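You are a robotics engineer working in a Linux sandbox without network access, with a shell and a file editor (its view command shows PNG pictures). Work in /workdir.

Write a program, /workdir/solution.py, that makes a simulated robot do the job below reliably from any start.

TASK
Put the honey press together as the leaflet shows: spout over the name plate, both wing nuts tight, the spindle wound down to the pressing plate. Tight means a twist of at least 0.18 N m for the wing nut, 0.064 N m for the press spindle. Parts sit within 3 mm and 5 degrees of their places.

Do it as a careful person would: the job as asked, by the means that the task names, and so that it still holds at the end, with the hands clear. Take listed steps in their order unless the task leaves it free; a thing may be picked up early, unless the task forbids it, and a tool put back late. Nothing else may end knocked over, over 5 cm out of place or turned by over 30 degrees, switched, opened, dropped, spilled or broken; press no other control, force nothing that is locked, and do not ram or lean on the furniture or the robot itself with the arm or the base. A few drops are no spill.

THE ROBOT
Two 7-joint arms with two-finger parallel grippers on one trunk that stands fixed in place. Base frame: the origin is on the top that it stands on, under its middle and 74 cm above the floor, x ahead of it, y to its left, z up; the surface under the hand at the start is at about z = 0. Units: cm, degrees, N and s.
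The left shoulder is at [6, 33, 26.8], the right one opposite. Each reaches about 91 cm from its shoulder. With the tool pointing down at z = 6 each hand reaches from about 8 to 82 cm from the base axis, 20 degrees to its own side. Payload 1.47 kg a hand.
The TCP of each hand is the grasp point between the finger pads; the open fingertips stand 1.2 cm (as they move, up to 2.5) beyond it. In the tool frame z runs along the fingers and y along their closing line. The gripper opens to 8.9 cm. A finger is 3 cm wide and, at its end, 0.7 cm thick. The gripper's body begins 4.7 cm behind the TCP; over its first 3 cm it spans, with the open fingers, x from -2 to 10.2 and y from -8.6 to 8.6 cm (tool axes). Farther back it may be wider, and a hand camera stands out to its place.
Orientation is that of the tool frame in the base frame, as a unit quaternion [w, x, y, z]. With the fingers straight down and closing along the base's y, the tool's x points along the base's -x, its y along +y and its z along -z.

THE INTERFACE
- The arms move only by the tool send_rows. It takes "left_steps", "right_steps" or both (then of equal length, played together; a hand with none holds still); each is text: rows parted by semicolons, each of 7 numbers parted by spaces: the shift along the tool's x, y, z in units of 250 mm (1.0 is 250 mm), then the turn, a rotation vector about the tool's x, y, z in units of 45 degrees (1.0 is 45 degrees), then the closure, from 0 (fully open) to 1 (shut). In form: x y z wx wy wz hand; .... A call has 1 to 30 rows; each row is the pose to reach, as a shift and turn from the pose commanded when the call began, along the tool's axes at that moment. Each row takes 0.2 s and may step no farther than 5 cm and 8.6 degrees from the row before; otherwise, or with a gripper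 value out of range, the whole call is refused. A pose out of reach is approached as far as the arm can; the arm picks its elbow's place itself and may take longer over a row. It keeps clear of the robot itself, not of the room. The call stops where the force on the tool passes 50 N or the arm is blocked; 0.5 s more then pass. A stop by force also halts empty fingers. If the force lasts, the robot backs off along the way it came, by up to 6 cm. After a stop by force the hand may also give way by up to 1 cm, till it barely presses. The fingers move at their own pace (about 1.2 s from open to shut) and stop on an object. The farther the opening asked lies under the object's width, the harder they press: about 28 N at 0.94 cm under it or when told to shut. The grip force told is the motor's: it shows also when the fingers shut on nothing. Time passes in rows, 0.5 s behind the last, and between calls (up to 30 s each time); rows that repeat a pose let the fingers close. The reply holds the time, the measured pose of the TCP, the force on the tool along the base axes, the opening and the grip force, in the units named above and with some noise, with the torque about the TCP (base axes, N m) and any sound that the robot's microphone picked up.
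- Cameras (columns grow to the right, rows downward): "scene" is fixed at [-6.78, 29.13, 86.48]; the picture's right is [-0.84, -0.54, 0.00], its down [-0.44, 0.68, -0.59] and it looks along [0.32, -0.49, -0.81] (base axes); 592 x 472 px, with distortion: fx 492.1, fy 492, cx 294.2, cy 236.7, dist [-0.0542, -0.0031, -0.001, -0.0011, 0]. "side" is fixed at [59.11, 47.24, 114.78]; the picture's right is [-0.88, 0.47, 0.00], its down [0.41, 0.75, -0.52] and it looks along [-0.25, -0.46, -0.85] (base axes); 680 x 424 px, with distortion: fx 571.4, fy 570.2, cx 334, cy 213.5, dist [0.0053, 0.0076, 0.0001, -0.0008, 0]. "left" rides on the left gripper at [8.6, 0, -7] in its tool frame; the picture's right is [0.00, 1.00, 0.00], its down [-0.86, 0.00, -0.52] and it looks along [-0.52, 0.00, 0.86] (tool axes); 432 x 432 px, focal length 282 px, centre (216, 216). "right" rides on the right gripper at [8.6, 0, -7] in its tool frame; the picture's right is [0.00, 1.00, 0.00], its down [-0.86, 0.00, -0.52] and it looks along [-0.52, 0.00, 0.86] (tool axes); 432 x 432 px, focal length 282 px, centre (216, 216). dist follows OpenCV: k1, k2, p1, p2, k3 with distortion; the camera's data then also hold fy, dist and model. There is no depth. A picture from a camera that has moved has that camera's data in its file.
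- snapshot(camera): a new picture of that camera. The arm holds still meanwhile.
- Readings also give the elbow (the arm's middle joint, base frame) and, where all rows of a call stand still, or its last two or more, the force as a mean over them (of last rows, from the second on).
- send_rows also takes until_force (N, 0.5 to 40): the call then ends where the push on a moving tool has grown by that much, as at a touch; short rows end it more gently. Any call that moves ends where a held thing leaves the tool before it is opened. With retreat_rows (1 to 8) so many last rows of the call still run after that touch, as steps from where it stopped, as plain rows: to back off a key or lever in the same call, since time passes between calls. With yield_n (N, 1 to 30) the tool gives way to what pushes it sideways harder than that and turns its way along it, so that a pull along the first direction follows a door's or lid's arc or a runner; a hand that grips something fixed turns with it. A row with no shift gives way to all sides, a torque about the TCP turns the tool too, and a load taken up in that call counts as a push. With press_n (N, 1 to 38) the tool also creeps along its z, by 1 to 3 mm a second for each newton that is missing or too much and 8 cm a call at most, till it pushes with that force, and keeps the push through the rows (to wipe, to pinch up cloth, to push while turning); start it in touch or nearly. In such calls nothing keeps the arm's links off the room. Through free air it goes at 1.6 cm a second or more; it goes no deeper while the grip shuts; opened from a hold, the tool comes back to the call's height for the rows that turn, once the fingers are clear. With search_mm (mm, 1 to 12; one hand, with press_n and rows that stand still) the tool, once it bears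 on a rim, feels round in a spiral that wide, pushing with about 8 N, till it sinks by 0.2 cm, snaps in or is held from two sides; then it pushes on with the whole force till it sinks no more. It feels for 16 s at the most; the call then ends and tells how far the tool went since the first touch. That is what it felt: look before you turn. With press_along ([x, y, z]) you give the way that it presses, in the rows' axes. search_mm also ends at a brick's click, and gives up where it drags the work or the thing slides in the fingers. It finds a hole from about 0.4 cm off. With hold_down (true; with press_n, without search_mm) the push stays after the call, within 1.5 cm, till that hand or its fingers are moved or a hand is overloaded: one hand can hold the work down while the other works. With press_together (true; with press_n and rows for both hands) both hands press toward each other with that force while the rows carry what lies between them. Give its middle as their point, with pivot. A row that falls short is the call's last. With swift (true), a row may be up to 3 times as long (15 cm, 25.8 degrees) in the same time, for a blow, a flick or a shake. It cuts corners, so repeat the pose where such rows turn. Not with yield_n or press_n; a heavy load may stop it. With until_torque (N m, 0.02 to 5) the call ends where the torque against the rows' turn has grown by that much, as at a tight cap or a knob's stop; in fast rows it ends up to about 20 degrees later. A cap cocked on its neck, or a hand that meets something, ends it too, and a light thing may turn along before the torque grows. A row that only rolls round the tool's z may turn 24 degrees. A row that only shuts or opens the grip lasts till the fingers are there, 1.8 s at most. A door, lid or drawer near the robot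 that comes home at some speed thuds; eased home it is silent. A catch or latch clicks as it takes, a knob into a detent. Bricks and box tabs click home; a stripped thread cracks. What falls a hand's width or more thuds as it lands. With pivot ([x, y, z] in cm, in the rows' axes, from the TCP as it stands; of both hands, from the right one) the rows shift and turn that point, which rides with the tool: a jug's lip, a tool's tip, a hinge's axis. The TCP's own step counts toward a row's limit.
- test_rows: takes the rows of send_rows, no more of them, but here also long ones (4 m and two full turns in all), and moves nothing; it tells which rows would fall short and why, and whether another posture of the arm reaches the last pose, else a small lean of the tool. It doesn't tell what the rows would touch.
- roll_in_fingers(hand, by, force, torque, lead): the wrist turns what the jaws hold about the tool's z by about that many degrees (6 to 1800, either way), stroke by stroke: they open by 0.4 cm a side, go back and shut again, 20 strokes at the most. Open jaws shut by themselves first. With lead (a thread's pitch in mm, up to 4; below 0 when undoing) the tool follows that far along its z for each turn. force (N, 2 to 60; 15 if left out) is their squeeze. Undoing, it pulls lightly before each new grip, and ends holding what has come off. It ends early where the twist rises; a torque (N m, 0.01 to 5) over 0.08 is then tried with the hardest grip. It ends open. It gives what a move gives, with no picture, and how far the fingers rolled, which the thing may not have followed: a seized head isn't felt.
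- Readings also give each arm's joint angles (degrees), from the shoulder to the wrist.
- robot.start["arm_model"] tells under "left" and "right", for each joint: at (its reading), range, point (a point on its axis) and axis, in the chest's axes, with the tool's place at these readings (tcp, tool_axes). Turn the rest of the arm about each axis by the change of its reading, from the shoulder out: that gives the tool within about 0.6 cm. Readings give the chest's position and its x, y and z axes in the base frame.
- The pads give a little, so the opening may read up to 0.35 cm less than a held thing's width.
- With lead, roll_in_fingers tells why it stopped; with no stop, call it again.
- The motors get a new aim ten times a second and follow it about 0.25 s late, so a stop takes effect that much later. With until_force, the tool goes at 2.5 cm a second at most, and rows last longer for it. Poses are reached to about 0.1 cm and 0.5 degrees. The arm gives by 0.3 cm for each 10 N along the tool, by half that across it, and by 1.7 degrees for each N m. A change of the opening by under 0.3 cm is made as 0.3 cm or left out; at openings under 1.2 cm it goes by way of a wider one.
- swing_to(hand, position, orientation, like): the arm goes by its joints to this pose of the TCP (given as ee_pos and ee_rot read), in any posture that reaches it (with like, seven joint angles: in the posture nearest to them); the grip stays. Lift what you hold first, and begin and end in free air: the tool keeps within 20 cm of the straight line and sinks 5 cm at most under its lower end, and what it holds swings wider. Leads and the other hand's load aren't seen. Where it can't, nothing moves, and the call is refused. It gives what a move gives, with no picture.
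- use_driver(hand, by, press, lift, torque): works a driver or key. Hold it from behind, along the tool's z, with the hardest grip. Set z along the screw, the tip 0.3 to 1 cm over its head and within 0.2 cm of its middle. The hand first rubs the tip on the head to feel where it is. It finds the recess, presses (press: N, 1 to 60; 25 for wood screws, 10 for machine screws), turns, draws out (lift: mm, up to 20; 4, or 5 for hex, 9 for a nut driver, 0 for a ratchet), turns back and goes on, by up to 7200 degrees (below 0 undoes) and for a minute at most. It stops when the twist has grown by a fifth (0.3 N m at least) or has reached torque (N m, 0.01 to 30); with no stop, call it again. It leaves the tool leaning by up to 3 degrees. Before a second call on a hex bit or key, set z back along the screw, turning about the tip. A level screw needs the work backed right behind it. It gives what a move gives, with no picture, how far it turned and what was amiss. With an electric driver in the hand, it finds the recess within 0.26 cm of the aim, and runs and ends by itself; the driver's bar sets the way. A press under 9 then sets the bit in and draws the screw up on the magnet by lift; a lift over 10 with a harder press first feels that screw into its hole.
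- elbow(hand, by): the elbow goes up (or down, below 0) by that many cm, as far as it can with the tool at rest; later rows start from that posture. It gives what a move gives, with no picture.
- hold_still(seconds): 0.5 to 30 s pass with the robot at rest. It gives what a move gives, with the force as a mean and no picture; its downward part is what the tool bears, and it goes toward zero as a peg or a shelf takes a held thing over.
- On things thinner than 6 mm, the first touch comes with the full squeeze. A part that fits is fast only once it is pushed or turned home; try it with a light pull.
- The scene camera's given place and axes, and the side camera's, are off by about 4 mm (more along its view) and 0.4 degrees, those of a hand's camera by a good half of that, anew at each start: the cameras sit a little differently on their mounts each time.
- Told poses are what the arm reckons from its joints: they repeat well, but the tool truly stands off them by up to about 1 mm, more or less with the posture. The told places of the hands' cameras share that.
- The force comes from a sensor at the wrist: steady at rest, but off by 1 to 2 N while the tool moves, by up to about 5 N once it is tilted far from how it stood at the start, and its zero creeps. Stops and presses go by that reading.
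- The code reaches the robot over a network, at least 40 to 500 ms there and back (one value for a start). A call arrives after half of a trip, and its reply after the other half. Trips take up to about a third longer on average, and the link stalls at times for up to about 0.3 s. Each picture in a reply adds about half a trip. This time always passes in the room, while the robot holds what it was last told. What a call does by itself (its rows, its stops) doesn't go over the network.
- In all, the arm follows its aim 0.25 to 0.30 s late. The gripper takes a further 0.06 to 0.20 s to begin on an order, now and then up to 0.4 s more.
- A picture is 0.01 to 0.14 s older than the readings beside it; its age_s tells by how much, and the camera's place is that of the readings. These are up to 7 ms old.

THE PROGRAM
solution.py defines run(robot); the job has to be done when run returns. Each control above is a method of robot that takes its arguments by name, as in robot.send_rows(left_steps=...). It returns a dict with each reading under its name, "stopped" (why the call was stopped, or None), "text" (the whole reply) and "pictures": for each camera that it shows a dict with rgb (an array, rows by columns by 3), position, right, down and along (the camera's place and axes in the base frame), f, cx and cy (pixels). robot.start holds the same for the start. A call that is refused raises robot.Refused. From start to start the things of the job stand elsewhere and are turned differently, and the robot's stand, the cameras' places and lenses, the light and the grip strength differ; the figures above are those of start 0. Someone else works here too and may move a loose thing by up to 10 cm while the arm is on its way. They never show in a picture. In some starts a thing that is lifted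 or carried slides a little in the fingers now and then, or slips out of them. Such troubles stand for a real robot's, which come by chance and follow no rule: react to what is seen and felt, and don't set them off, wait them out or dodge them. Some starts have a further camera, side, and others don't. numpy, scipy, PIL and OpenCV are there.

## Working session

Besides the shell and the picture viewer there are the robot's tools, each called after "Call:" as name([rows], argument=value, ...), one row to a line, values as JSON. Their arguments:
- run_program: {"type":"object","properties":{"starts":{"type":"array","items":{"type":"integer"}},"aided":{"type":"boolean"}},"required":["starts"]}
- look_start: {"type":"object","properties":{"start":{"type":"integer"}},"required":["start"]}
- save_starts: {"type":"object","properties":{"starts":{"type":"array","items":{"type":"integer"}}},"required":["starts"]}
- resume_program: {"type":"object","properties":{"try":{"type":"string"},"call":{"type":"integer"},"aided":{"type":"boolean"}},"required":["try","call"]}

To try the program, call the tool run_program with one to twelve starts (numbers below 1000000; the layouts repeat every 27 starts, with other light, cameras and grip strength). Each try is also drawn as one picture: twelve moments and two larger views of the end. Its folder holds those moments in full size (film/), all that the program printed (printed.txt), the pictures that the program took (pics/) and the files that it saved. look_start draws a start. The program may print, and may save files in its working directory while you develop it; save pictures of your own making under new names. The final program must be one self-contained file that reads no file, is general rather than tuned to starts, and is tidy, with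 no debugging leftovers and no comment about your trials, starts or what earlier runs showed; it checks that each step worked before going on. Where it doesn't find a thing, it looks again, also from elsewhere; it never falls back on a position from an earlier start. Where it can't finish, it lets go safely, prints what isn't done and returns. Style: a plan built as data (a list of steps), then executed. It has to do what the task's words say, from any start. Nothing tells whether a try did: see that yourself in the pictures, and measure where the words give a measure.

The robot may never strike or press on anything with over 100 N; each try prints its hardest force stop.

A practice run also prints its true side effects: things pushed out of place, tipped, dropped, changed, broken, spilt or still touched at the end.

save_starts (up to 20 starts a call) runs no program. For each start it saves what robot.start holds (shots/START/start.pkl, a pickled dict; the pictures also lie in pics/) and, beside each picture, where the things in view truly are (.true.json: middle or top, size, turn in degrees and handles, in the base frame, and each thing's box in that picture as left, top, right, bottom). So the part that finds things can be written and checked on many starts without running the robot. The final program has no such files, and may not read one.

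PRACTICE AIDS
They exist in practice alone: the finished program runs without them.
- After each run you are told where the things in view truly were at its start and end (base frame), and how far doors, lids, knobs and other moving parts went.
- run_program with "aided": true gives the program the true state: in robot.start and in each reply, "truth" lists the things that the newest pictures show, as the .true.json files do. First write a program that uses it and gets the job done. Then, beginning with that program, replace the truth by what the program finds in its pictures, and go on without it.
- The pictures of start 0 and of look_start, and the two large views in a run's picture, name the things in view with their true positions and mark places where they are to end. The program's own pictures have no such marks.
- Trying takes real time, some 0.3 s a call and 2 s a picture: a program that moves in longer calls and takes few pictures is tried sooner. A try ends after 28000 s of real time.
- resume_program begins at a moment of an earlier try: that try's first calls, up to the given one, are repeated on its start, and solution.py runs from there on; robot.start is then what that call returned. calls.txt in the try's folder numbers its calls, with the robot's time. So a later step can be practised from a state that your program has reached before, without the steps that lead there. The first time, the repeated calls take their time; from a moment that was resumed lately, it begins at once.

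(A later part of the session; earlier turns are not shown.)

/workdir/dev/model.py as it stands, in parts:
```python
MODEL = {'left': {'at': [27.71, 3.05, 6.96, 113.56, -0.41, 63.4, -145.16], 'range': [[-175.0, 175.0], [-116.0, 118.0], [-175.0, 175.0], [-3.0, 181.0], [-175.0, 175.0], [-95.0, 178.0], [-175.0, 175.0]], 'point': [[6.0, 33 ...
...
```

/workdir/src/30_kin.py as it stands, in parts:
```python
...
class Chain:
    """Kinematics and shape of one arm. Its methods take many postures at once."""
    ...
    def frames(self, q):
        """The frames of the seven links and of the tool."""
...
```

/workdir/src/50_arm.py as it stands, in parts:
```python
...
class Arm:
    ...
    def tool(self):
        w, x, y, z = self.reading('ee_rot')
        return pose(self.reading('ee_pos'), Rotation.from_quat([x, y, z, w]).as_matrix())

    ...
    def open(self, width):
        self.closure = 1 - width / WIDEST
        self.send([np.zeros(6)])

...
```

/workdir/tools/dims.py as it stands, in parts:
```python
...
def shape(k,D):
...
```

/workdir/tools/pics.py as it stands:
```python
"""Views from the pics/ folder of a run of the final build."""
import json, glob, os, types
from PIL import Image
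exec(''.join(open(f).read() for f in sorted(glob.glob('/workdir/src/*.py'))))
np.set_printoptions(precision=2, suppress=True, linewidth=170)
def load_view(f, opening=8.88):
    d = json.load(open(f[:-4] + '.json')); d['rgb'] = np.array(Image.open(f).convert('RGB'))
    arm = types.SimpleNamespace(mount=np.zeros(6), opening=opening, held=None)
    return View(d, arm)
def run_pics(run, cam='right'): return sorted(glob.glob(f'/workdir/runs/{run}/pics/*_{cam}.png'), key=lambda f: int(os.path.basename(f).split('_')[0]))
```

```bash
cd /workdir && cat src/45_find.py src/70_scout.py src/90_plan.py
```

```text
# ---------------------------------------------------------------------------- finding things

class Map:
    """A level grid on which several pictures are laid over each other. Known solids are left out."""

    def __init__(self, views, low, high, cell, known):
        self.views, self.low, self.cell, self.known = views, np.array(low), cell, known
        self.places = np.stack(np.meshgrid(*[np.arange(a, b, cell) for a, b in zip(low, high)]), -1)
        self.shape, self.sights = self.places.shape[:2], {}

    def sight(self, view, z):
        """Where the cells at height z show in a picture, and whether they do."""
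        if (view, z) not in self.sights:
            eye = view.camera[:3, 3]
            points = apply(inverse(view.camera), np.dstack([self.places, np.full(self.shape, z)]))
            pixels = view.pixels(points)
            shadows = [eye[:2] + (c[:, :2] - eye[:2]) * (eye[2] - z) / (eye[2] - c[:, 2:].clip(z, eye[2] - 1))
                       for c in (solid.corners for solid in self.known) if c[:, 2].max() > z - 0.2]
            hidden = stencil(self.shape, [(shadow - self.low) / self.cell for shadow in shadows])
            self.sights[view, z] = pixels, view.inside(pixels) * (points[..., 2] > 1) * (1 - hidden) * pick_up(view.clear, pixels)
        return self.sights[view, z]

    def layer(self, colour, z):
        """How well the cells at height z match a colour. One sight of the table rules out all 'other'."""
        sights = [self.sight(view, z) for view in self.views]
        match = np.array([pick_up(view.colours[colour], pixels) for view, (pixels, _) in zip(self.views, sights)])
        shows = np.array([shows for _, shows in sights])
        if colour == 'other':
            return np.float32(1 - np.max((1 - match) * shows, 0))
        return np.float32(np.sum(match * shows, 0) / (np.sum(shows, 0) + 0.05))

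    def extent(self):
        """The corners of the table, as far as it shows."""
        table = ndimage.binary_opening(self.layer('other', 0) < 0.4, np.ones((5, 5)))
        labels, count = ndimage.label(table)
        if not count:
            raise Setback('the table is not in sight')
        places = self.places[labels == 1 + np.bincount(labels[table] - 1).argmax()]
        return places.min(0), places.max(0)

    def clutter(self):
        """Tubes that cover the larger patches where something unknown hides the table."""
        shown = np.any([self.sight(view, 0)[1] > 0.5 for view in self.views], 0)
        hidden = ndimage.binary_closing((self.layer('other', 0) > 0.6) & shown, np.ones((3, 3)))
        sizes = cv2.distanceTransform(np.uint8(hidden), cv2.DIST_L2, 5) * self.cell
        tubes = []
        while sizes.max() > 2.3 and len(tubes) < 20:
            radius, middle = float(sizes.max()), self.places[np.unravel_index(sizes.argmax(), self.shape)]
            tubes.append(tube(radius + 0.7, (0, 15 if radius < 8 else 27), at=shift(*middle)))
            sizes[np.linalg.norm(self.places - middle, axis=2) < radius + 0.7] = 0
        return tubes

    def search(self, solids, lie, count):
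        """The places where the pattern of these solids stands out best, as (score, pose)."""
        areas = {}
        for solid in placed(solids, lie.at):
            if solid.colour:
                areas.setdefault(solid.colour, []).append(solid.corners)
        levels = {colour: self.layer(colour, round(2 * np.percentile(np.concatenate(corners)[:, 2], 60)) / 2)
                  for colour, corners in areas.items()}
        extent = np.hypot(*np.concatenate(sum(areas.values(), []))[:, :2].T).max()
        half = int((extent + 2) / self.cell)
        yaws = np.linspace(0, lie.period, math.ceil(lie.period / max(4, 30 / extent)) or 1, endpoint=False)
        scores = np.zeros((len(yaws), *self.shape), np.float32)
        for score, yaw in zip(scores, yaws):
            masks = {colour: stencil((2 * half + 1,) * 2, [apply(turn('z', yaw), c)[:, :2] / self.cell + half for c in corners])
                     for colour, corners in areas.items()}
            away = cv2.distanceTransform(1 - np.max(list(masks.values()), 0), cv2.DIST_L2, 5) * self.cell
            for colour, mask in masks.items():
                around = (away > 0.3) & (cv2.distanceTransform(1 - mask, cv2.DIST_L2, 5) * self.cell < 1.5)
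                kernel = (mask - around * mask.sum() / max(around.sum(), 1)) / np.sum(list(masks.values()))
                score += cv2.filter2D(levels[colour], -1, np.float32(kernel), borderType=cv2.BORDER_REPLICATE)
        best = scores.max(0)
        peaks = np.argwhere((best == ndimage.maximum_filter(best, int(3 / self.cell))) & (best > 0.15))
        return [(best[i, j], standing(*self.places[i, j], 0, yaws[scores[:, i, j].argmax()]) @ lie.at)
                for i, j in sorted(peaks, key=lambda peak: -best[tuple(peak)])[:count]]


def turned_to_spout(area, T):
    """The pan's pose, turned to where its spout shows."""
    guesses = [T @ turn('z', yaw) for yaw in range(0, 360, 4)]
    along = np.array([(x, y, 1.3) for y in (0, -1.2, 1.2) for x in (6.8, 7.4, 8.0, 8.5)])
    points = np.concatenate([apply(guess, along) for guess in guesses])
    shows = np.array([view.sees(points, area.known + [SHAPES['pan'][0].placed(T)]) for view in area.views])
    match = np.array([pick_up(view.colours['grey'], view.project(points)[None])[0] for view in area.views])
    grey = (np.sum(match * shows, 0) / (np.sum(shows, 0) + 0.05)).reshape(len(guesses), 3, -1).mean(2)
    return guesses[ndimage.uniform_filter1d(grey @ [1, -0.5, -0.5], 3, mode='wrap').argmax()]


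def identify(area, kind, count=3):
    """The fits of a kind of thing on a map, best first."""
    fits = []
    for lie in LIES[kind]:
        for score, guess in area.search(SHAPES[kind], lie, count):
            fit = fit_pose(area.views, SHAPES[kind], guess, lie.leeway, others=area.known)
            if kind == 'pan':
                fit = fit_pose(area.views, SHAPES[kind], turned_to_spout(area, fit.pose), lie.leeway, others=area.known)
            fit.score = score
            fits.append(fit)
    return sorted(fits, key=lambda fit: -fit.score * fit.support)


def propped(kind, T):
    """Poses near T in which a part leans one way or another, as when it rests on something."""
    corners = np.concatenate([solid.corners for solid in placed(SHAPES[kind], T)])
    middle, poses = corners.mean(0), []
    for azimuth, angle in itertools.product(range(0, 360, 45), (9, 20)):
        tip = shift(*middle) @ turn('z', azimuth) @ turn('x', angle) @ turn('z', -azimuth) @ shift(*-middle)
        poses.append(shift(z=corners[:, 2].min() - apply(tip, corners)[:, 2].min()) @ tip @ T)
    return poses


def overlaps(kind, T, solids):
    """Whether a part at T would take up much the same room as other solids."""
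    points = apply(T, bulk(kind)[:, :3])
    return np.mean(np.min([solid.distance(points) for solid in solids], 0) < 0.15) > 0.4

# ---------------------------------------------------------------------------- looking about

STATIONS = [(33, -32, 180), (33, 8, 180), (30, 22, 90), (30, -5, 0), (36, -30, 0), (26, -52, -30)]
LARGE = ('leaflet', 'rest', 'basket', 'pan', 'plate', 'bar')
SMALL = ('spindle', 'nut 1', 'nut 2')
NEAR = {'pan': 25, 'basket': 24, 'plate': 22, 'bar': 25, 'nut': 18, 'spindle': 22}     # distances for a close look
FIRM = 0.27         # the least support that a fit from close by must have
SURE = 0.34         # the least, where the part may as well be elsewhere
GOOD = 0.42         # with this much, no other fit is looked for
FEW = 50            # fewer edge points than this tell too little


class Scout:
    """Keeps the bench up to date by looking."""

    def __init__(self, mover):
        self.mover, self.bench, self.poses = mover, mover.bench, mover.bench.poses
        self.mounted = set()        # the parts that are on the press and move with it
        self.offered = {}           # where parts were last known on the press, before they were seen to sit
        self.refuted = []           # kinds and poses that a close look did not bear out
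        self.calibrated, self.surveys = set(), 0
        feet = [arm.chain.shoulder[:2] for arm in mover.arms] + [(0, 0)]
        self.robot = [tube(radius, span, at=shift(*foot)) for foot in feet for radius, span in ((6.8, (0, 2)), (5, (0, 22)))]

    def area(self, views, cell, middle=None, radius=None, without=()):
        x, y = self.bench.corner
        low, high = np.array([1, y + 0.5]), np.array([x - 0.5, 52])
        if middle is not None:
            low, high = np.maximum(low, middle[:2] - radius), np.minimum(high, middle[:2] + radius)
        return Map(views, low, high, cell, self.robot + self.bench.things(without))

    def survey(self):
        """Looks over the whole table, each time from other places, and finds all that is loose."""
        arm, views = self.mover.arms[0], []
        arm.open(WIDEST)
        aside = 5 * math.sin(2.3 * self.surveys)
        for x, y, azimuth in STATIONS:
            point = (x - aside, max(y + aside, self.bench.corner[1] + 15), 0)
            with contextlib.suppress(NoRoom):
                views.append(self.mover.look(arm, point, {52: 0, 46: 1}, {24: 0, 12: 0.7}, around(azimuth + 4 * aside)))
            if views and 'frame' not in self.poses:
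                low, high = Map(views, (0, -90), (95, 40), 0.4, []).extent()
                self.bench.corner = np.array([max(high[0], self.bench.corner[0]), min(low[1], self.bench.corner[1])])
        self.surveys += 1
        self.find_frame(views)
        if arm not in self.calibrated:
            views += self.calibrate(arm)
        self.find_loose(views)

    def find_frame(self, views):
        area = self.area(views, 0.4)
        area.known = self.robot
        fits = identify(area, 'frame')
        if not fits or fits[0].score < 0.3:
            raise Setback('the frame is not in sight')
        old = self.poses.setdefault('frame', fits[0].pose)
        new = min((fits[0].pose @ turn('z', a) for a in (0, 180)), key=lambda T: apart(old, T)[1])
        if apart(old, new)[0] > 0.5 or apart(old, new)[1] > 2:
            self.move_press(new)
            self.calibrated.clear()

    def move_press(self, frame):
        change = levelled(frame, 0) @ inverse(self.poses['frame'])
        for name in self.mounted | {'frame'}:
            self.poses[name] = change @ self.poses[name]

    def find_loose(self, views):
        self.bench.clutter = []
        for name in set(LARGE + SMALL) - self.mounted:
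            self.poses.pop(name, None)
        self.poses.update(self.offered)
        self.offered.clear()
        for names, cell in ((LARGE, 0.4), (SMALL, 0.25)):
            for name in names:
                if name not in self.poses:
                    self.find(name, self.area(views, cell))
            self.bench.clutter = self.bench.clutter or self.area(views, 0.4).clutter()

    def find(self, name, area):
        """Takes the likeliest place for a thing; less likely are those where a close look has failed."""
        def merit(fit):
            return fit.score * fit.support / (1 + (apart(fit.pose, self.poses['frame'])[0] / 60) ** 2)

        def doubt(fit):
            return sum(other == kind and apart(T, fit.pose)[0] < 3 for other, T in self.refuted)

        kind = kind_of(name)
        fits = [fit for fit in identify(area, kind, 4) if merit(fit) > 0.06
                and not (kind in NEAR and overlaps(kind, fit.pose, area.known))]
        if fits:
            self.poses[name] = max(fits, key=lambda fit: merit(fit) * 0.3 ** doubt(fit)).pose

    def calibrate(self, arm):
        """Looks at the frame from four sides and finds from that how the camera sits on the hand."""
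        views, frame = [], levelled(self.poses['frame'], 0)
        for azimuth in (-90, 0, 90, 180):
            with contextlib.suppress(NoRoom):
                views.append(self.mover.look(arm, apply(frame, np.array([0, 0, 4])), {30: 0, 35: 1}, {0: 0, 10: 1}, around(azimuth)))
        solids, others = SHAPES['frame'], [solid for name in self.mounted for solid in shape_of(name, self.poses[name])]
        sights = [(view, solids, lambda v, told=view.told: inverse(told @ nudge(v[:6])) @ frame @ nudge(v[6:]), others)
                  for view in views]
        fit = fit_edges(sights, (0.15, 0.15, 0.3, 0.2, 0.2, 0.15, 0.6, 0.6, 0.005, 0.02, 0.02, 2), (8, 4, 2, 2))
        if len(views) < 3 or fit.support < FIRM:
            raise Setback('the frame does not show clearly from all sides')
        arm.mount = fit.values[:6]
        self.calibrated.add(arm)
        self.move_press(frame @ nudge(fit.values[6:]))
        return views

    def name_plate(self):
        """Turns the frame's pose so that the name plate is on its -x side."""
        arm = self.mover.arms[0]
        face = np.array([(-6.75, y, 1.1) for y in [*np.linspace(-3, 3, 12), *np.linspace(4.2, 6, 6), *np.linspace(-6, -4.2, 6)]])
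        sides = sorted((self.poses['frame'] @ turn('z', a) for a in (0, 180)), key=lambda T: -T[0, 0])
        for side in sides:
            points = apply(side, face)
            choices = {heading(side) + 180 + aside: abs(aside) / 40 for aside in (0, 20, -20, 40, -40, 55, -55)}
            with contextlib.suppress(NoRoom):
                view = self.mover.look(arm, points.mean(0), {28: 0, 22: 0.5, 34: 0.5}, {0: 0, -12: 0, 10: 9}, choices, points)
                shows = view.sees(points, self.bench.things())
                green = pick_up(view.rgb, view.project(points)[None])[0, :, 1]
                middle, flanks = green[:12][shows[:12]], green[12:][shows[12:]]
                if min(len(middle), len(flanks)) > 3 and np.median(middle) > 1.35 * np.median(flanks):
                    self.poses['frame'] = side
                    return
        raise Setback('the name plate is not in sight')

    def pose_of(self, name):
        if name not in self.poses:
            raise Setback(f'the {kind_of(name)} is not in sight')
        return self.poses[name]

    def close_views(self, name, distance):
        """Two pictures of a part from different sides, by the first arm that has room for them."""
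        middle = apply(self.pose_of(name), bulk(kind_of(name))[:, :3]).mean(0)
        spots = middle + np.c_[np.r_[circle(1.5, 4), [(0, 0)]], np.full(5, 0.5)]
        distances, tilts = {distance: 0, distance + 5: 1, distance + 11: 2}, {0: 0, 15: 0.7, -15: 2.5}
        for arm in self.mover.arms:
            with contextlib.suppress(NoRoom):
                first = self.mover.look(arm, middle, distances, tilts, dict.fromkeys(range(0, 360, 45), 0), spots, [name])
                azimuths = {heading(arm.tool) + a: (180 - abs(a)) / 60 for a in (180, 135, -135, 90, -90, 60, -60, 35, -35)}
                views = [first, self.mover.look(arm, middle, distances, tilts, azimuths, spots, [name])]
                if arm not in self.calibrated:
                    self.calibrate(arm)
                return middle, views
        raise NoRoom(f'no arm has room to look at the {kind_of(name)}')

    def inspect(self, name):
        """Finds from close by how a part lies. Gives the pictures."""
        kind, T = kind_of(name), self.pose_of(name)
        middle, views = self.close_views(name, NEAR[kind])
        area = self.area(views, 0.15 if name in SMALL else 0.3, middle, 9 if name in SMALL else 18, [name])

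        def as_known():
            return [fit_pose(views, SHAPES[kind], T, (0.25, 0.25, 0.2, 1.5, 1.5, 6), (12, 5, 2), area.known)]

        def on_table():
            return identify(area, kind, 2)

        def turned():
            return [fit_pose(views, SHAPES[kind], fit.pose @ turn('z', angle), (0.25, 0.25, 0.2, 1.5, 1.5, 10), (12, 5, 2), area.known)
                    for angle in range(20, {'pan': 360, 'nut': 180, 'spindle': 60}.get(kind, 0), 20)]

        def leaning():
            return [fit_pose(views, SHAPES[kind], guess, (0.6, 0.6, 0.6, 5, 5, 6), (12, 5, 2), area.known)
                    for guess in propped(kind, fit.pose) if kind != 'spindle' or lean(guess) > 45]

        fit = Fit(None, 0.0, 0, T)
        first = (as_known, turned, on_table) if lean(T) < 25 and T[2, 3] > 1.5 else (on_table, as_known, turned)
        for search in (*first, leaning):
            if fit.support < GOOD:
                fit = max([fit] + [other for other in search() if other.support > fit.support + 0.04
                                   and other.count > FEW and not overlaps(kind, other.pose, area.known)],
                          key=lambda other: other.support)
        if fit.support < SURE:
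            self.refuted.append((kind, T))
            raise Setback(f'the {kind} is no longer where it was')
        self.poses[name] = fit.pose
        return views

    def hiders(self, views, without):
        """What may hide a thing in these pictures: the other things, and what the hand holds."""
        arm = views[0].arm
        held = shape_of(arm.held, arm.tool @ arm.load) if arm.held else []
        return held + self.bench.things([*without, *(arm.held for arm in self.mover.arms)])

    def refit(self, name, views, leeway):
        """Corrects the pose of a thing that should be about where it was. leeway is along the base axes."""
        T = self.pose_of(name)
        leeway = np.sqrt(np.reshape(leeway, (2, 3)) ** 2 @ T[:3, :3] ** 2).ravel()
        fit = fit_pose(views, SHAPES[kind_of(name)], T, leeway, (12, 5, 2), self.hiders(views, [name]))
        if fit.support < FIRM or apart(T, fit.pose)[0] > 1:
            raise Setback(f'the {kind_of(name)} is no longer where it was')
        self.poses[name] = fit.pose
        return fit.pose

    def see_press(self, views, leeway, singly=None):
        """The poses of the frame and of all that is on it, as these pictures show them.

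        They are fitted as one body, and then the part named by singly on its own.
        """
        names, T = self.mounted | {'frame'}, self.poses['frame']
        solids = [solid for name in sorted(names) for solid in shape_of(name, inverse(T) @ self.poses[name])]
        fit = fit_pose(views, solids, T, (leeway, leeway, 0.08, 0.12, 0.12, 4 * leeway), (12, 5, 2), self.hiders(views, names))
        firm = fit.support >= FIRM and apart(T, fit.pose)[0] < 1
        if not firm and fit.count > 2 * FEW:
            raise Setback('the frame is no longer where it was')
        seen = {name: (fit.pose if firm else T) @ inverse(T) @ self.poses[name] for name in names}
        if singly:
            fit = fit_pose(views, SHAPES[singly], seen[singly], (0.06, 0.06, 0.02, 0.05, 0.05, 0.3), (3, 2),
                           self.hiders(views, [singly]))
            if fit.support >= FIRM and fit.count > FEW:
                seen[singly] = fit.pose
        return seen

    def in_hand(self, arm, view):
        """Finds how the held part sits in the fingers, even if it has slid in them."""
        down = -arm.tool[2, :3]
        pads = shift(z=fingertip(arm.opening) - 0.7) @ turn('y', math.degrees(math.atan2(down[0], down[2])))
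        guesses = [(inverse(arm.grip.at), 0.03), (arm.load, 0.015)] \
            + [(shift(*slide * down) @ pads @ turn('y', angle) @ inverse(pads) @ arm.load, 0)
               for slide in (0, 0.5) for angle in (0, 6, -6, 14, -14) if slide or angle]
        fits, others = [], self.bench.things([arm.held])
        for load, favour in guesses:
            fit = fit_pose([view], shape_of(arm.held, inverse(pads) @ load), pads, (0.11, 0.05, 0.22, 2, 4, 2.5),
                           (12, 5, 2), others, held=True)
            fits.append((fit.support + favour, fit.support, fit.pose @ inverse(pads) @ load))
        _, support, load = max(fits, key=lambda fit: fit[0])
        if support < FIRM:
            raise Setback(f'the {kind_of(arm.held)} does not sit in the fingers as it should')
        arm.load = load


# ---------------------------------------------------------------------------- the plan

@dataclass
class Step:
    title: str
    action: object
    parts: tuple = ()
    attempts: int = 10
    needed: bool = True


PLAN = [
    Step('find the press and its parts', Job.prepare),
    Step('see that the first wing nut stays within reach', Job.clear_way, ('nut 1',), 4, False),
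    Step('see that the second wing nut stays within reach', Job.clear_way, ('nut 2',), 4, False),
    Step('see that the spindle stays within reach', Job.clear_way, ('spindle',), 4, False),
    Step('set the drip pan in the frame, spout over the name plate', Job.mount, ('pan',)),
    Step('stand the basket in the pan', Job.mount, ('basket',)),
    Step('lay the pressing plate in the basket', Job.mount, ('plate',)),
    Step('put the cross bar on the posts', Job.mount, ('bar',)),
    Step('start the first wing nut', Job.mount, ('nut 1',)),
    Step('tighten the first wing nut', Job.wind, ('nut 1',)),
    Step('start the second wing nut', Job.mount, ('nut 2',)),
    Step('tighten the second wing nut', Job.wind, ('nut 2',)),
    Step('start the spindle in the bar', Job.mount, ('spindle',)),
    Step('wind the spindle down to the plate', Job.wind, ('spindle',)),
    Step('look the press over', Job.review),
]


def carry_out(job, step):
    """Tries a step until it has worked; tells whether the work can go on."""
    for _ in range(step.attempts):
        try:
            if job.upset:
                job.recover()
            step.action(job, *step.parts)
            return True
        except (Setback, ValueError, LookupError) as setback:
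            job.upset = True
            print(f'{step.title}: {setback}')
    return not step.needed


def run(robot):
    job = Job(robot)
    left = list(itertools.dropwhile(lambda step: carry_out(job, step), PLAN))
    with contextlib.suppress(Setback):
        job.clear_hands()
    print('Not done: ' + '; '.join(step.title for step in left) if left else 'The honey press is assembled.')
```

```bash
cd /workdir && cat > tmp/sw3.py <<'EOF'
exec(open('/workdir/tools/pics.py').read()); exec(open('/workdir/dev/model.py').read())
R = Chain(MODEL['right'], np.array([0,0,26.8]))
rows=[json.loads(l) for f in glob.glob('/workdir/runs/031_*/log.txt') for l in open(f)]
F=[];Y=[];names=None
for a,like,got,st,t in rows:
    a,like,got=map(np.array,(a,like,got))
    bad = bool(st) or np.abs(got-like).max()>14
    fr=R.frames(np.linspace(a,like,21)); tool=fr[:,7,:3,3]; el=fr[:,3,:3,3]; wr=fr[:,5,:3,3]
    f={}
    for nm,p in (('tool',tool),('el',el),('wr',wr)):
        for k,c in enumerate('xyz'):
            f[nm+c+'0']=p[0,k]; f[nm+c+'1']=p[-1,k]; f[nm+c+'d']=p[-1,k]-p[0,k]; f[nm+c+'under']=min(p[0,k],p[-1,k])-p[:,k].min(); f[nm+c+'over']=p[:,k].max()-max(p[0,k],p[-1,k])
        f[nm+'dev']=np.linalg.norm(p-np.linspace(p[0],p[-1],21),axis=1).max(); f[nm+'len']=np.linalg.norm(p[-1]-p[0])
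    f['elfloor']=el[:,2].min()-min(tool[0,2],tool[-1,2])
    for k in range(7): f['q0_%d'%(k+1)]=a[k]; f['q1_%d'%(k+1)]=like[k]; f['dq%d'%(k+1)]=like[k]-a[k]
    names=list(f); F.append(list(f.values())); Y.append(bad)
    if bad and len(sys.argv)>1: print(a,like,got if not st else 'REF', 't',tool[0],tool[-1],'e',el[0],el[-1], R.frames(got)[0,3,:3,3])
F=np.array(F);Y=np.array(Y); print(len(Y),Y.sum(), sum(bool(r[3]) for r in rows))
def tree(idx,d=0):
    y=Y[idx]
    if y.sum()==0 or y.all() or d>4: print('  '*d,'leaf',y.sum(),'/',len(y)); return
    best=None
    for k in range(F.shape[1]):
        o=np.argsort(F[idx,k]); c=np.cumsum(y[o])[:-1]; n=np.arange(1,len(y)); 
        def H(b,n): p=np.clip(b/n,1e-9,1-1e-9); return -n*(p*np.log(p)+(1-p)*np.log(1-p))
        h=H(c,n)+H(y.sum()-c,len(y)-n); v=F[idx,k][o]; h[v[1:]-v[:-1]<1e-6]=1e9; j=h.argmin()
        if best is None or h[j]<best[0]: best=(h[j],k,(v[j]+v[j+1])/2)
    _,k,t=best; print('  '*d,names[k],'<',round(t,2), y.sum(),'/',len(y)); tree(idx[F[idx,k]<t],d+1); tree(idx[F[idx,k]>=t],d+1)
tree(np.arange(len(Y)))
EOF
sed -i '1i import sys' tmp/sw3.py; python3 tmp/sw3.py
```

```text
900 38 3
 wrx1 < 8.71 38 / 900
   elzd < -6.03 34 / 121
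     toolz1 < 41.88 34 / 59
       leaf 0 / 21
       tooldev < 9.31 34 / 38
         tooly1 < -18.92 34 / 36
           leaf 33 / 33
           leaf 1 / 3
         leaf 0 / 2
     leaf 0 / 62
   dq6 < 81.26 4 / 779
     leaf 0 / 761
     toollen < 30.53 4 / 18
       wrx0 < 12.45 4 / 7
         leaf 0 / 3
         leaf 4 / 4
       leaf 0 / 11
```

```bash
cd /workdir && python3 tmp/sw3.py v | head -40 | cut -c1-330
```

```text
[ 13.2  -5.7  42.3  84.6 -17.5  91.3  68.5] [ 11.81 -58.71 -18.08 108.42 -19.39  96.82   7.27] [-64.8 -47.2  -0.4 108.   24.9  99.6 -39.2] t [37.39  1.77 48.04] [ 25.18 -48.91  55.47] e [  6.12 -29.34  56.34] [-15.64 -39.19  46.28] [ -1.67 -16.79  50.56]
[  6.4  -2.7  30.   66.  -16.2  93.2  49.6] [ 22.2  -77.15  -3.31 133.69   2.26  88.01 -23.17] [ -2.3 -76.3  -1.3 133.2  17.1  91.6 -41.6] t [47.97 -9.81 59.77] [ 22.28 -26.85  48.12] e [  8.85 -30.04  56.28] [-19.25 -43.63  38.43] [-21.21 -32.03  38.84]
[  3.8 -57.5 -18.9 122.  -13.6  93.6   4.6] [ 21.04 -74.28   1.12 117.17  -6.08  93.   -31.01] [-39.7 -72.   -4.8 114.5  31.1 105.6 -75.2] t [ 26.71 -47.15  46.28] [ 19.22 -30.06  57.87] e [-15.88 -36.16  46.73] [-19.03 -42.52  39.79] [-14.48 -16.57  40.83]
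[  9.7  -7.   25.   85.8 -12.2  90.7  57.2] [ 23.89 -62.46 -27.62 102.33 -18.39  98.83  25.48] [-33.2 -40.6 -20.1 102.1  18.9  99.2 -12.4] t [ 46.11 -10.42  48.17] [ 25.03 -52.07  56.33] e [  6.76 -30.62  56.46] [-14.8  -44.88  44.47] [ -7.81 -26.12  52.26]
[  7.8 -14.9  26.5 100.6 -10.2  86.   54.1] [ 12.54 -55.14   7.32  91.4   -7.22 110.58  -4.12] [ 73.8 -47.6   8.   87.2 -38.1 128.5  34. ] t [ 42.85 -11.48  43.09] [ 18.08 -28.71  63.76] e [  2.72 -31.09  56.32] [-14.71 -36.92  47.82] [  0.24 -50.21  50.4 ]
[  6.1 -54.8 -22.4 124.6 -20.   95.1   4.2] [ 13.64 -92.59  -4.33 142.35  -5.79  77.89 -21.69] [ -29.9  -57.2   -9.6  120.5 -151.4  -78.4  114.2] t [ 26.55 -49.87  42.2 ] [ 22.24 -33.12  49.56] e [-14.81 -37.24  47.66] [-22.58 -40.34  30.71] [-13.36 -22.88  47.02]
[  0.3 -24.6  23.  108.  -10.6  84.7  44.2] [  3.9  -63.07   8.27  78.12  -9.26 102.4   -5.44] [ 68.7 -39.9  35.6  71.4 -66.9 135.3  31.3] t [ 42.62 -20.31  44.4 ] [  8.64 -30.52  75.41] e [ -1.81 -30.99  55.45] [-17.77 -33.86  44.7 ] [ -2.48 -46.35  52.02]
[  7.4   7.2  20.1  72.8  -5.7 109.5  73. ] [ 20.98 -76.19   4.9  140.32   8.08  72.88 -35.9 ] [ -12.4  -49.3    8.5  115.9 -150.7  -75.9  117.2] t [ 47.07 -15.45  43.53] [ 25.09 -20.09  47.79] e [ 14.26 -30.11  55.25] [-19.56 -42.32  38.87] [-12.22 -28.2   49.84]
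[ -12.4  -49.3    8.5  115.9 -150.7  -75.9  117.2] [ 12.15 -48.81   1.66 131.09 -83.35   7.65  41.28] [-42.6 -54.7  18.9 121.5 -94.6 -33.3  76.2] t [ 25.04 -20.11  47.77] [ 43.28 -19.01  66.13] e [-12.22 -28.2   49.84] [-12.21 -36.76  50.04] [ -8.34 -17.5   47.78]
[  7.1 -53.9 -21.3 125.9 -23.8  93.    3.8] [ 28.76 -71.03  -2.54 133.63  -0.39  88.45 -33.5 ] [  -7.2  -42.1    4.6  112.8 -160.7  -84.6  118.3] t [ 27.66 -50.48  41.84] [ 23.63 -24.75  45.99] e [-14.4  -37.46  48.02] [-16.68 -45.72  41.28] [ -9.58 -30.61  52.05]
[  -7.2  -42.1    4.6  112.8 -160.7  -84.6  118.3] [  8.93 -54.43   4.28 129.7  -76.83   2.87  45.24] [ 36.5 -54.2  -3.9 128.7 -92.9  23.   49.2] t [ 23.57 -24.74  45.93] [ 37.83 -17.47  71.58] e [ -9.58 -30.61  52.05] [-14.6  -35.84  48.1 ] [-10.43 -45.6   48.19]
[  8.8   1.6  10.3  95.1 -15.3  93.8  41.2] [  1.19 -50.04   7.26  82.69   8.48  97.96  -4.48] [ 38.8 -45.8   8.4  82.1 -19.8 100.6  17.6] t [ 49.82 -24.89  34.86] [ 21.57 -23.19  71.87] e [ 11.77 -31.16  55.94] [-13.12 -32.73  49.61] [ -8.03 -43.3   50.95]
[ 30.9 -50.4  -9.  127.5   9.7  73.9  -9.4] [  2.76 -71.76 -27.76 116.93 -21.82 103.8    4.67] [-31.3 -56.2 -25.3 118.4  -1.6  97.1 -21.9] t [ 33.64 -18.72  47.23] [ 15.17 -54.94  47.18] e [-10.11 -43.6   49.47] [-20.23 -36.71  40.38] [-13.71 -23.64  47.04]
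[ 14.3  -7.9  21.5  78.2 -18.2  96.5  52. ] [  0.33 -66.7   25.97 101.01 -19.55  90.93   5.82] [ 51.8 -42.5  29.5  96.3 -55.8 118.5  35.4] t [ 45.32 -12.9   54.24] [ 17.09 -21.59  68.  ] e [  6.31 -30.94  56.49] [-19.06 -30.85  42.72] [ -6.19 -44.31  51.49]
[  3.7 -12.6  22.5  91.6  -9.7  91.9  54.5] [ 24.91 -76.51  -0.15 137.74   0.17  94.65 -29.11] [ -12.2  -48.1    6.   120.6 -162.6  -86.7  121. ] t [ 45.42 -16.78  47.45] [ 20.54 -26.22  42.6 ] e [  4.22 -31.1   56.45] [-18.72 -44.5   38.74] [-11.79 -28.59  50.25]
[  3.7 -53.9 -21.5 124.7 -18.6  94.4   2.6] [ 27.43 -79.97  17.49 143.26  21.14  75.91 -33.94] [105.8 -69.6  -4.1 141.1 -37.5  87.4  25.3] t [ 26.64 -49.77  42.21] [ 16.81 -10.89  43.58] e [-14.63 -36.26  48.01] [-19.56 -44.49  36.83] [ 13.34 -57.57  41.92]
[  9.   -0.1  21.1  83.7 -11.4  82.7  58.2] [ 28.13 -76.58   0.33 140.1   -1.14  84.89 -26.6 ] [  -8.5  -47.9    6.3  119.3 -160.4  -80.   123.6] t [ 52.92 -11.16  45.91] [ 23.21 -24.2   43.88] e [ 10.49 -30.38  56.11] [-18.07 -45.84  38.71] [-11.96 -29.73  50.32]
[ 17.8   2.4  30.6  78.5 -16.7 101.5  56.7] [ 16.34 -84.27   8.15 144.68   6.15  65.1  -35.96] [  93.2  -48.5   -0.3  123.3  128.1  -87.  -150.7] t [41.93 -4.27 45.12] [ 25.24 -21.43  50.  ] e [ 10.65 -28.7   55.89] [-21.69 -40.34  34.9 ] [  7.06 -51.44  50.15]
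[ 11.   -7.1  23.9  86.1 -12.5  90.6  57.3] [ 26.93 -72.22  -0.75 136.11   7.15  91.33 -29.83] [  10.7  -42.7    2.7  116.5 -164.9  -83.6  136.3] t [ 46.06 -10.45  48.1 ] [ 20.97 -22.24  43.77] e [  6.71 -30.69  56.47] [-17.41 -44.97  40.75] [ -9.78 -35.73  51.89]
[  9.6 -44.9 -16.7 116.2 -27.3 100.3  12.9] [ 32.09 -75.55  -3.21 144.23   4.47  75.75 -23.42] [  -5.1  -44.6    4.2  121.9 -151.6  -76.3  124. ] t [ 28.99 -49.89  45.64] [ 24.84 -20.59  43.34] e [-10.63 -37.34  51.1 ] [-16.77 -47.63  39.19] [-10.74 -31.12  51.34]
[  6.7  -7.2  21.1  85.1 -11.3  92.4  59.9] [  7.37 -48.26   1.82  97.41  -5.36 109.28 -17.34] REF t [ 47.79 -15.53  48.53] [ 24.59 -31.87  58.46] e [  6.96 -30.98  56.48] [-12.24 -35.19  50.22] [  6.96 -30.98  56.48]
[  8.4  -6.9  26.4  85.7 -12.4  90.9  57.3] [ 18.41 -49.2    2.7   98.24  -6.73 121.06 -14.54] REF t [ 46.09 -10.4   48.1 ] [ 19.49 -30.09  55.43] e [  6.8  -30.52  56.45] [-11.87 -38.69  49.92] [  6.8  -30.52  56.45]
[ 24.1 -63.2  -0.6 146.3   0.5  89.  -31.2] [ 18.15 -78.    -8.92 134.97  -8.96  97.95  -5.14] [ -9.2 -74.6  -5.7 135.1   5.1  96.9 -26.3] t [ 24.42 -24.69  33.11] [ 21.42 -35.35  43.48] e [-15.69 -42.76  44.7 ] [-19.96 -42.37  37.96] [-20.6  -29.22  39.62]
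[ 15.8 -10.3  31.6  92.4 -17.9  85.1  59.7] [ 22.11 -77.49   7.62 142.08  -1.    84.95 -22.58] [ -12.9  -51.9   13.6  121.5 -163.2  -78.2  131.4] t [41.41 -3.07 47.12] [ 22.95 -23.76  42.44] e [  4.44 -30.58  56.43] [-19.72 -42.7   38.23] [-13.13 -27.35  48.89]
[ 13.6 -53.7   0.4 132.3 -86.5   6.4  51.9] [  1.62  -9.67  31.86  91.44 -17.41  88.79  56.77] REF t [ 40.1  -19.43  68.02] [ 46.69 -13.15  46.61] e [-13.94 -37.79  48.38] [  5.4  -30.24  56.43] [-13.94 -37.79  48.38]
[  4.9 -54.3 -21.9 124.6 -19.3  94.9   3.4] [ 31.49 -82.75   5.86 140.89  -8.86  76.23 -31.16] [ -11.7  -57.2    6.5  116.9 -158.4  -74.3  112.6] t [ 26.56 -49.79  42.2 ] [ 23.06 -23.63  48.99] e [-14.71 -36.74  47.85] [-18.5  -47.38  35.68] [-15.23 -28.    47.06]
[  7.9  -4.2  17.1  86.5 -11.   85.4  61.2] [  5.52 -60.84 -23.79 119.57 -24.07  84.94   5.08] [-28.3 -51.1 -14.6 120.8   0.   79.  -17.6] t [ 51.89 -16.23  46.55] [ 26.65 -54.79  50.31] e [  8.62 -31.08  56.39] [-16.93 -37.34  45.27] [-11.9  -24.87  49.15]
[ 19.8 -58.3  -5.1 122.9 -25.4  84.6   0. ] [ 29.17 -80.09  -5.37 121.77  -1.77  86.27 -26.38] [-23.7 -72.2 -10.8 119.3  33.7 100.  -65.3] t [ 32.21 -37.69  52.24] [ 19.35 -30.    58.36] e [-14.71 -40.95  46.65] [-18.18 -47.06  36.99] [-18.5  -23.32  40.67]
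[  7.8  -7.   26.9  85.7 -12.   90.9  57. ] [ 20.75 -77.53  -6.38 133.53   3.29  95.49 -34.88] [  -2.   -46.1   -5.2  115.5 -163.6  -88.2  122.5] t [ 46.   -10.32  48.11] [ 20.4  -28.59  45.83] e [  6.74 -30.5   56.45] [-19.49 -43.28  38.22] [-11.49 -32.87  50.88]
[ 26.6   8.   20.4  78.1  -3.7 102.9  73.5] [ 11.71 -67.07 -16.42 116.22  -6.44  76.7   39.37] [  49.7  -45.2  -18.9   81.9  150.1  -87.4 -121. ] t [39.47 -0.71 39.94] [ 27.79 -42.87  60.92] e [ 13.18 -27.36  55.13] [-18.2  -39.53  42.85] [ -3.89 -47.29  50.97]
[  49.7  -45.2  -18.9   81.9  150.1  -87.4 -121. ] [ 38.61 -55.69  -6.17 110.38  75.25   0.94 -75.37] [  64.2  -53.8   -7.3   93.   119.5  -21.3 -136.9] t [ 27.78 -42.93  60.93] [ 30.84 -30.81  88.68] e [ -3.89 -47.29  50.97] [-10.26 -46.71  47.63] [ -2.35 -51.81  48.31]
[  8.6  -7.2  26.   86.2 -12.2  90.4  57. ] [ 16.67 -79.86   9.72 135.26  -1.35 101.72 -24.25] [118.2 -70.8  -2.  128.6 -31.3 132.5  54.4] t [ 46.12 -10.44  48.04] [ 17.2  -27.04  43.02] e [  6.65 -30.57  56.46] [-21.01 -40.16  37.05] [ 18.42 -55.78  41.39]
[ 18.6   3.5  29.9  80.6   4.6 100.8  56.7] [ 26.17 -67.88   5.94 129.26 -10.88  91.71 -35.78] [ -20.5  -45.5   15.   107.5 -167.3  -85.   112.9] t [35.08  2.21 42.22] [ 23.95 -26.33  48.05] e [ 11.17 -28.5   55.77] [-16.84 -43.62  42.67] [ -9.77 -25.65  50.95]
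[  6.3 -44.4  11.4  99.6  -0.3 105.8   3.9] [ 25.96 -85.68   3.34 130.81  -1.46  89.7  -35.29] [173.6 -60.9   7.7 114.9 -42.5 163.1  75.7] t [ 26.77 -23.56  55.97] [ 17.16 -26.58  51.89] e [-10.84 -33.81  51.33] [-20.05 -45.34  34.23] [ 28.85 -36.27  45.6 ]
[  1.2 -54.6 -24.1 125.5 -21.   85.3   2.1] [ 39.57 -76.85  -2.07 134.53  11.81 104.43 -25.47] [  20.3  -48.4    1.5  121.5 -160.9  -93.6  135.7] t [ 28.14 -53.63  43.41] [ 12.33 -21.78  42.92] e [-15.06 -35.59  47.68] [-14.95 -50.56  38.57] [-11.33 -39.26  50.18]
[  1.7 -55.5 -21.6 129.1 -23.   90.8   3.2] [ 25.39 -75.87   4.04 143.22  -3.71  80.59 -21.54] [ -13.3  -49.1   12.   121.  -161.7  -75.4  129. ] t [ 26.33 -51.7   40.43] [ 25.02 -24.03  42.6 ] e [-15.32 -35.57  47.42] [-18.67 -44.3   39.03] [-12.03 -27.62  49.87]
[13.5 -5.4 15.3 71.6 -9.8 89.1 51.5] [  7.54 -82.53   5.97 139.97   3.49  88.27 -39.05] [ 34.2 -80.    3.6 139.4 -12.8  90.5 -17.9] t [ 49.6  -12.97  58.39] [ 21.84 -27.32  44.45] e [  7.9  -31.12  56.45] [-22.2  -36.18  35.79] [-17.3  -48.43  37.05]
[ 12.3  -6.8  22.9  85.8 -12.7  90.9  57.7] [  8.88 -56.91   1.85  92.75   1.64  96.74  13.  ] [-123.5  -43.9  -14.4   82.4   88.2  162.6  -47.2] t [ 46.04 -10.37  48.09] [ 20.86 -28.53  68.36] e [  6.87 -30.72  56.47] [-15.45 -36.18  47.19] [ 14.1  -18.39  51.44]
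900 38 3
 wrx1 < 8.71 38 / 900
```

```bash
cd /workdir && python3 - <<'EOF'
s=open('tmp/sw3.py').read()
s=s.replace("    for k in range(7): f['q0","""    f['sink']=el[0,2]-el[:,2].min()-max(0,tool[0,2]-tool[-1,2]); f['sinkend']=el[0,2]-el[-1,2]-max(0,tool[0,2]-tool[-1,2]); f['wsink']=wr[0,2]-wr[:,2].min()-max(0,tool[0,2]-tool[-1,2])
    if len(sys.argv)>2 and (f['sink']>5.5)!=bad: print('BAD' if bad else 'ok ', 'sink %.1f end %.1f wsink %.1f dev %.1f'%(f['sink'],f['sinkend'],f['wsink'],f['tooldev']), a.round(),like.round(),'t',tool[0].round(),tool[-1].round(),'e',el[0].round(),el[-1].round())
    for k in range(7): f['q0""").replace("bad and len(sys.argv)>1","bad and len(sys.argv)==2")
open('tmp/sw3.py','w').write(s)
EOF
python3 tmp/sw3.py v v | cut -c1-260 | tail -50
```

```text
ok  sink 8.3 end 8.3 wsink 0.0 dev 7.7 [ 12.   0.  22.  89. -11.  90.  55.] [  5. -54. -22. 124. -20.  95.   4.] t [ 48. -11.  40.] [ 27. -50.  42.] e [ 11. -30.  56.] [-15. -37.  48.]
ok  sink 9.0 end 9.0 wsink 0.3 dev 7.8 [  9.  -7.  26.  86. -12.  91.  57.] [  6. -55. -25. 112. -22.  95.  21.] t [ 46. -10.  48.] [ 25. -55.  50.] e [  7. -31.  56.] [-15. -37.  47.]
ok  sink 5.5 end 5.5 wsink -0.4 dev 4.6 [  9.  -3.  24.  88. -16.  84.  61.] [ 25. -70.   2. 145.   2.  91. -27.] t [ 51. -11.  45.] [ 22. -24.  36.] e [  9. -30.  56.] [-17. -44.  42.]
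ok  sink 11.7 end 11.7 wsink 0.0 dev 4.0 [ -0. -41. -20. 138. -25.  94.   8.] [ 26. -73.   3. 145.   5.  93. -21.] t [ 25. -50.  29.] [ 21. -23.  36.] e [ -9. -35.  52.] [-18. -44.  41.]
ok  sink 13.5 end 13.5 wsink 0.5 dev 5.8 [ 20.   7.  31.  91. -12.  87.  54.] [ 25. -70.   2. 145.   2.  91. -27.] t [42.  1. 34.] [ 22. -24.  36.] e [ 13. -28.  55.] [-17. -44.  42.]
ok  sink 7.6 end 7.6 wsink 2.4 dev 3.9 [ 12.  -6.  26.  89. -10.  90.  55.] [ 28. -70.   5. 145.   2.  85. -32.] t [44. -7. 45.] [ 23. -21.  37.] e [  7. -30.  56.] [-17. -45.  42.]
BAD sink -21.4 end -29.5 wsink -21.4 dev 10.7 [ 14. -54.   0. 132. -86.   6.  52.] [  2. -10.  32.  91. -17.  89.  57.] t [ 40. -19.  68.] [ 47. -13.  47.] e [-14. -38.  48.] [  5. -30.  56.]
ok  sink 12.0 end 12.0 wsink 0.0 dev 4.7 [  9.   9.  38.  90. -22.  94.  46.] [ 29. -67.   3. 143.  -5.  86. -27.] t [45. -6. 34.] [ 25. -24.  38.] e [ 14. -29.  55.] [-16. -45.  43.]
ok  sink 8.4 end 8.4 wsink 2.1 dev 5.5 [ 15.  -7.  26.  85. -11.  95.  61.] [ 27. -77.  -6. 143.   3.  96. -24.] t [42. -7. 48.] [ 20. -26.  38.] e [  7. -30.  56.] [-18. -46.  39.]
ok  sink 8.2 end 8.2 wsink 0.0 dev 1.4 [  8. -27. -12. 129. -18.  92.  10.] [  6. -57. -22. 124. -18.  97.   3.] t [ 33. -42.  30.] [ 26. -49.  43.] e [ -2. -35.  55.] [-15. -37.  47.]
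ok  sink 6.6 end 6.6 wsink 1.9 dev 6.7 [ 7. -6. 24. 84. -8. 97. 60.] [ 13. -55. -26. 121. -25.  95.   8.] t [ 45. -13.  47.] [ 27. -52.  44.] e [  8. -31.  56.] [-14. -40.  47.]
ok  sink 6.3 end 6.3 wsink 1.5 dev 6.2 [13. -8. 24. 90. -9. 98. 69.] [  5. -54. -19. 126. -20.  94.  -1.] t [ 41. -10.  44.] [ 27. -48.  42.] e [  6. -31.  56.] [-14. -37.  48.]
ok  sink 9.5 end 9.5 wsink 1.7 dev 7.5 [ 12.  -7.  22.  86. -13.  91.  57.] [  8. -59. -20. 121. -31.  97.   4.] t [ 46. -11.  48.] [ 24. -53.  47.] e [  7. -31.  56.] [-16. -38.  46.]
ok  sink 9.6 end 9.6 wsink 3.7 dev 5.2 [12. -3. 21. 85. -7. 90. 54.] [ 26. -75.   5. 146.  -2.  85. -25.] t [47. -9. 46.] [ 23. -24.  38.] e [  9. -30.  56.] [-18. -44.  39.]
ok  sink 9.2 end 9.2 wsink 0.0 dev 3.7 [  9. -11.  30.  93.  -5.  95.  58.] [ 24. -56. -14. 121. -14.  92.  -4.] t [40. -8. 44.] [ 31. -37.  48.] e [  5. -31.  56.] [-13. -43.  47.]
ok  sink 16.3 end 16.3 wsink 6.1 dev 4.6 [ 27.  -1.  30.  94. -26.  94.  51.] [ 35. -73.  30. 142. -18.  83. -29.] t [39. -2. 39.] [ 21. -18.  44.] e [  8. -29.  56.] [-17. -46.  40.]
ok  sink 9.9 end 9.9 wsink 2.1 dev 5.5 [ 11. -18.  29. 106.  -8.  87.  75.] [  8. -64. -12. 141. -16.  86.  -8.] t [38. -9. 40.] [ 28. -41.  38.] e [  1. -31.  56.] [-18. -37.  44.]
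ok  sink 9.0 end 9.0 wsink 5.2 dev 7.8 [ 11.  -7.  37.  84.  -6. 102.  85.] [  8. -60. -10. 131. -41.  98.  26.] t [35. -3. 46.] [ 24. -52.  45.] e [  6. -30.  56.] [-16. -37.  46.]
ok  sink 13.9 end 13.9 wsink 3.9 dev 2.2 [ 14. -36.  -9. 122. -16.  96.  -3.] [  8. -74.  18. 140.  15.  92. -33.] t [ 34. -37.  39.] [ 21. -19.  39.] e [ -6. -37.  54.] [-21. -35.  40.]
ok  sink 6.9 end 6.9 wsink -0.5 dev 5.3 [ 8. -2. 24. 86. -9. 81. 62.] [ 28. -72.  -6. 142.   2.  96. -26.] t [51. -9. 46.] [ 21. -26.  37.] e [  9. -30.  56.] [-17. -46.  41.]
ok  sink 5.8 end 5.8 wsink 1.4 dev 2.5 [  9. -54. -28. 132. -11.  94.   1.] [ 25. -70.   2. 145.   2.  91. -27.] t [ 28. -45.  36.] [ 22. -24.  36.] e [-14. -39.  48.] [-17. -44.  42.]
ok  sink 6.0 end 6.0 wsink 0.8 dev 7.2 [  2.   3.  23.  84. -18. 101.  75.] [  7. -56. -25. 129. -21.  96.   6.] t [ 50. -22.  41.] [ 25. -50.  38.] e [ 12. -31.  56.] [-15. -38.  47.]
ok  sink 7.5 end 7.5 wsink 0.0 dev 10.5 [33.  7. 14. 95.  5. 95. 57.] [  5. -54. -22. 124. -20.  95.   4.] t [35.  0. 30.] [ 27. -50.  42.] e [ 12. -27.  55.] [-15. -37.  48.]
BAD sink 3.3 end 3.3 wsink 8.2 dev 13.0 [  50.  -45.  -19.   82.  150.  -87. -121.] [ 39. -56.  -6. 110.  75.   1. -75.] t [ 28. -43.  61.] [ 31. -31.  89.] e [ -4. -47.  51.] [-10. -47.  48.]
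ok  sink 7.5 end 7.5 wsink 1.9 dev 4.0 [  2. -50. -23. 131. -29.  94.   1.] [ 25. -70.   2. 145.   2.  91. -27.] t [ 25. -54.  36.] [ 22. -24.  36.] e [-13. -36.  49.] [-17. -44.  42.]
ok  sink 6.3 end 6.3 wsink 2.5 dev 3.4 [  4. -54. -22. 125. -18.  94.   2.] [ 29. -73.   1. 140.   0.  91. -33.] t [ 27. -50.  42.] [ 22. -24.  41.] e [-15. -36.  48.] [-17. -46.  40.]
ok  sink 7.0 end 7.0 wsink -1.7 dev 6.9 [ 20. -16.  30.  97. -30.  84.  79.] [ 12. -55. -19. 120. -25.  89.  -2.] t [41. -5. 50.] [ 30. -49.  49.] e [  2. -32.  56.] [-14. -39.  48.]
ok  sink 5.6 end 5.6 wsink 1.5 dev 2.7 [  4. -54. -22. 124. -19.  94.   3.] [ 15. -71.   7. 136.  -1.  97. -23.] t [ 27. -50.  42.] [ 22. -27.  41.] e [-15. -36.  48.] [-19. -39.  41.]
ok  sink 7.4 end 7.4 wsink 2.8 dev 6.1 [  4. -54. -22. 124. -18.  95.   2.] [ 28. -72.  21. 133.   4.  94. -35.] t [ 27. -50.  42.] [ 16. -16.  43.] e [-15. -36.  48.] [-18. -44.  41.]
ok  sink 9.1 end 9.1 wsink 0.0 dev 10.8 [ 22.  -1.  24.  94. -26.  74.  58.] [  6. -56. -22. 121. -24.  92.   3.] t [49. -2. 41.] [ 27. -52.  47.] e [  9. -29.  56.] [-15. -37.  47.]
900 38 3
 sink < 6.19 38 / 900
   wsink < 5.91 4 / 820
     toolyunder < 1.71 1 / 817
       leaf 0 / 809
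       toolx1 < 44.74 1 / 8
         leaf 0 / 7
         leaf 1 / 1
     leaf 3 / 3
   wrx1 < 8.75 34 / 80
     toolz1 < 41.85 34 / 46
       leaf 0 / 9
       tooly1 < -18.92 34 / 37
         toolzover < 5.11 33 / 34
           leaf 33 / 33
           leaf 0 / 1
         toolxd < -10.26 1 / 3
           leaf 0 / 2
           leaf 1 / 1
     leaf 0 / 34
```

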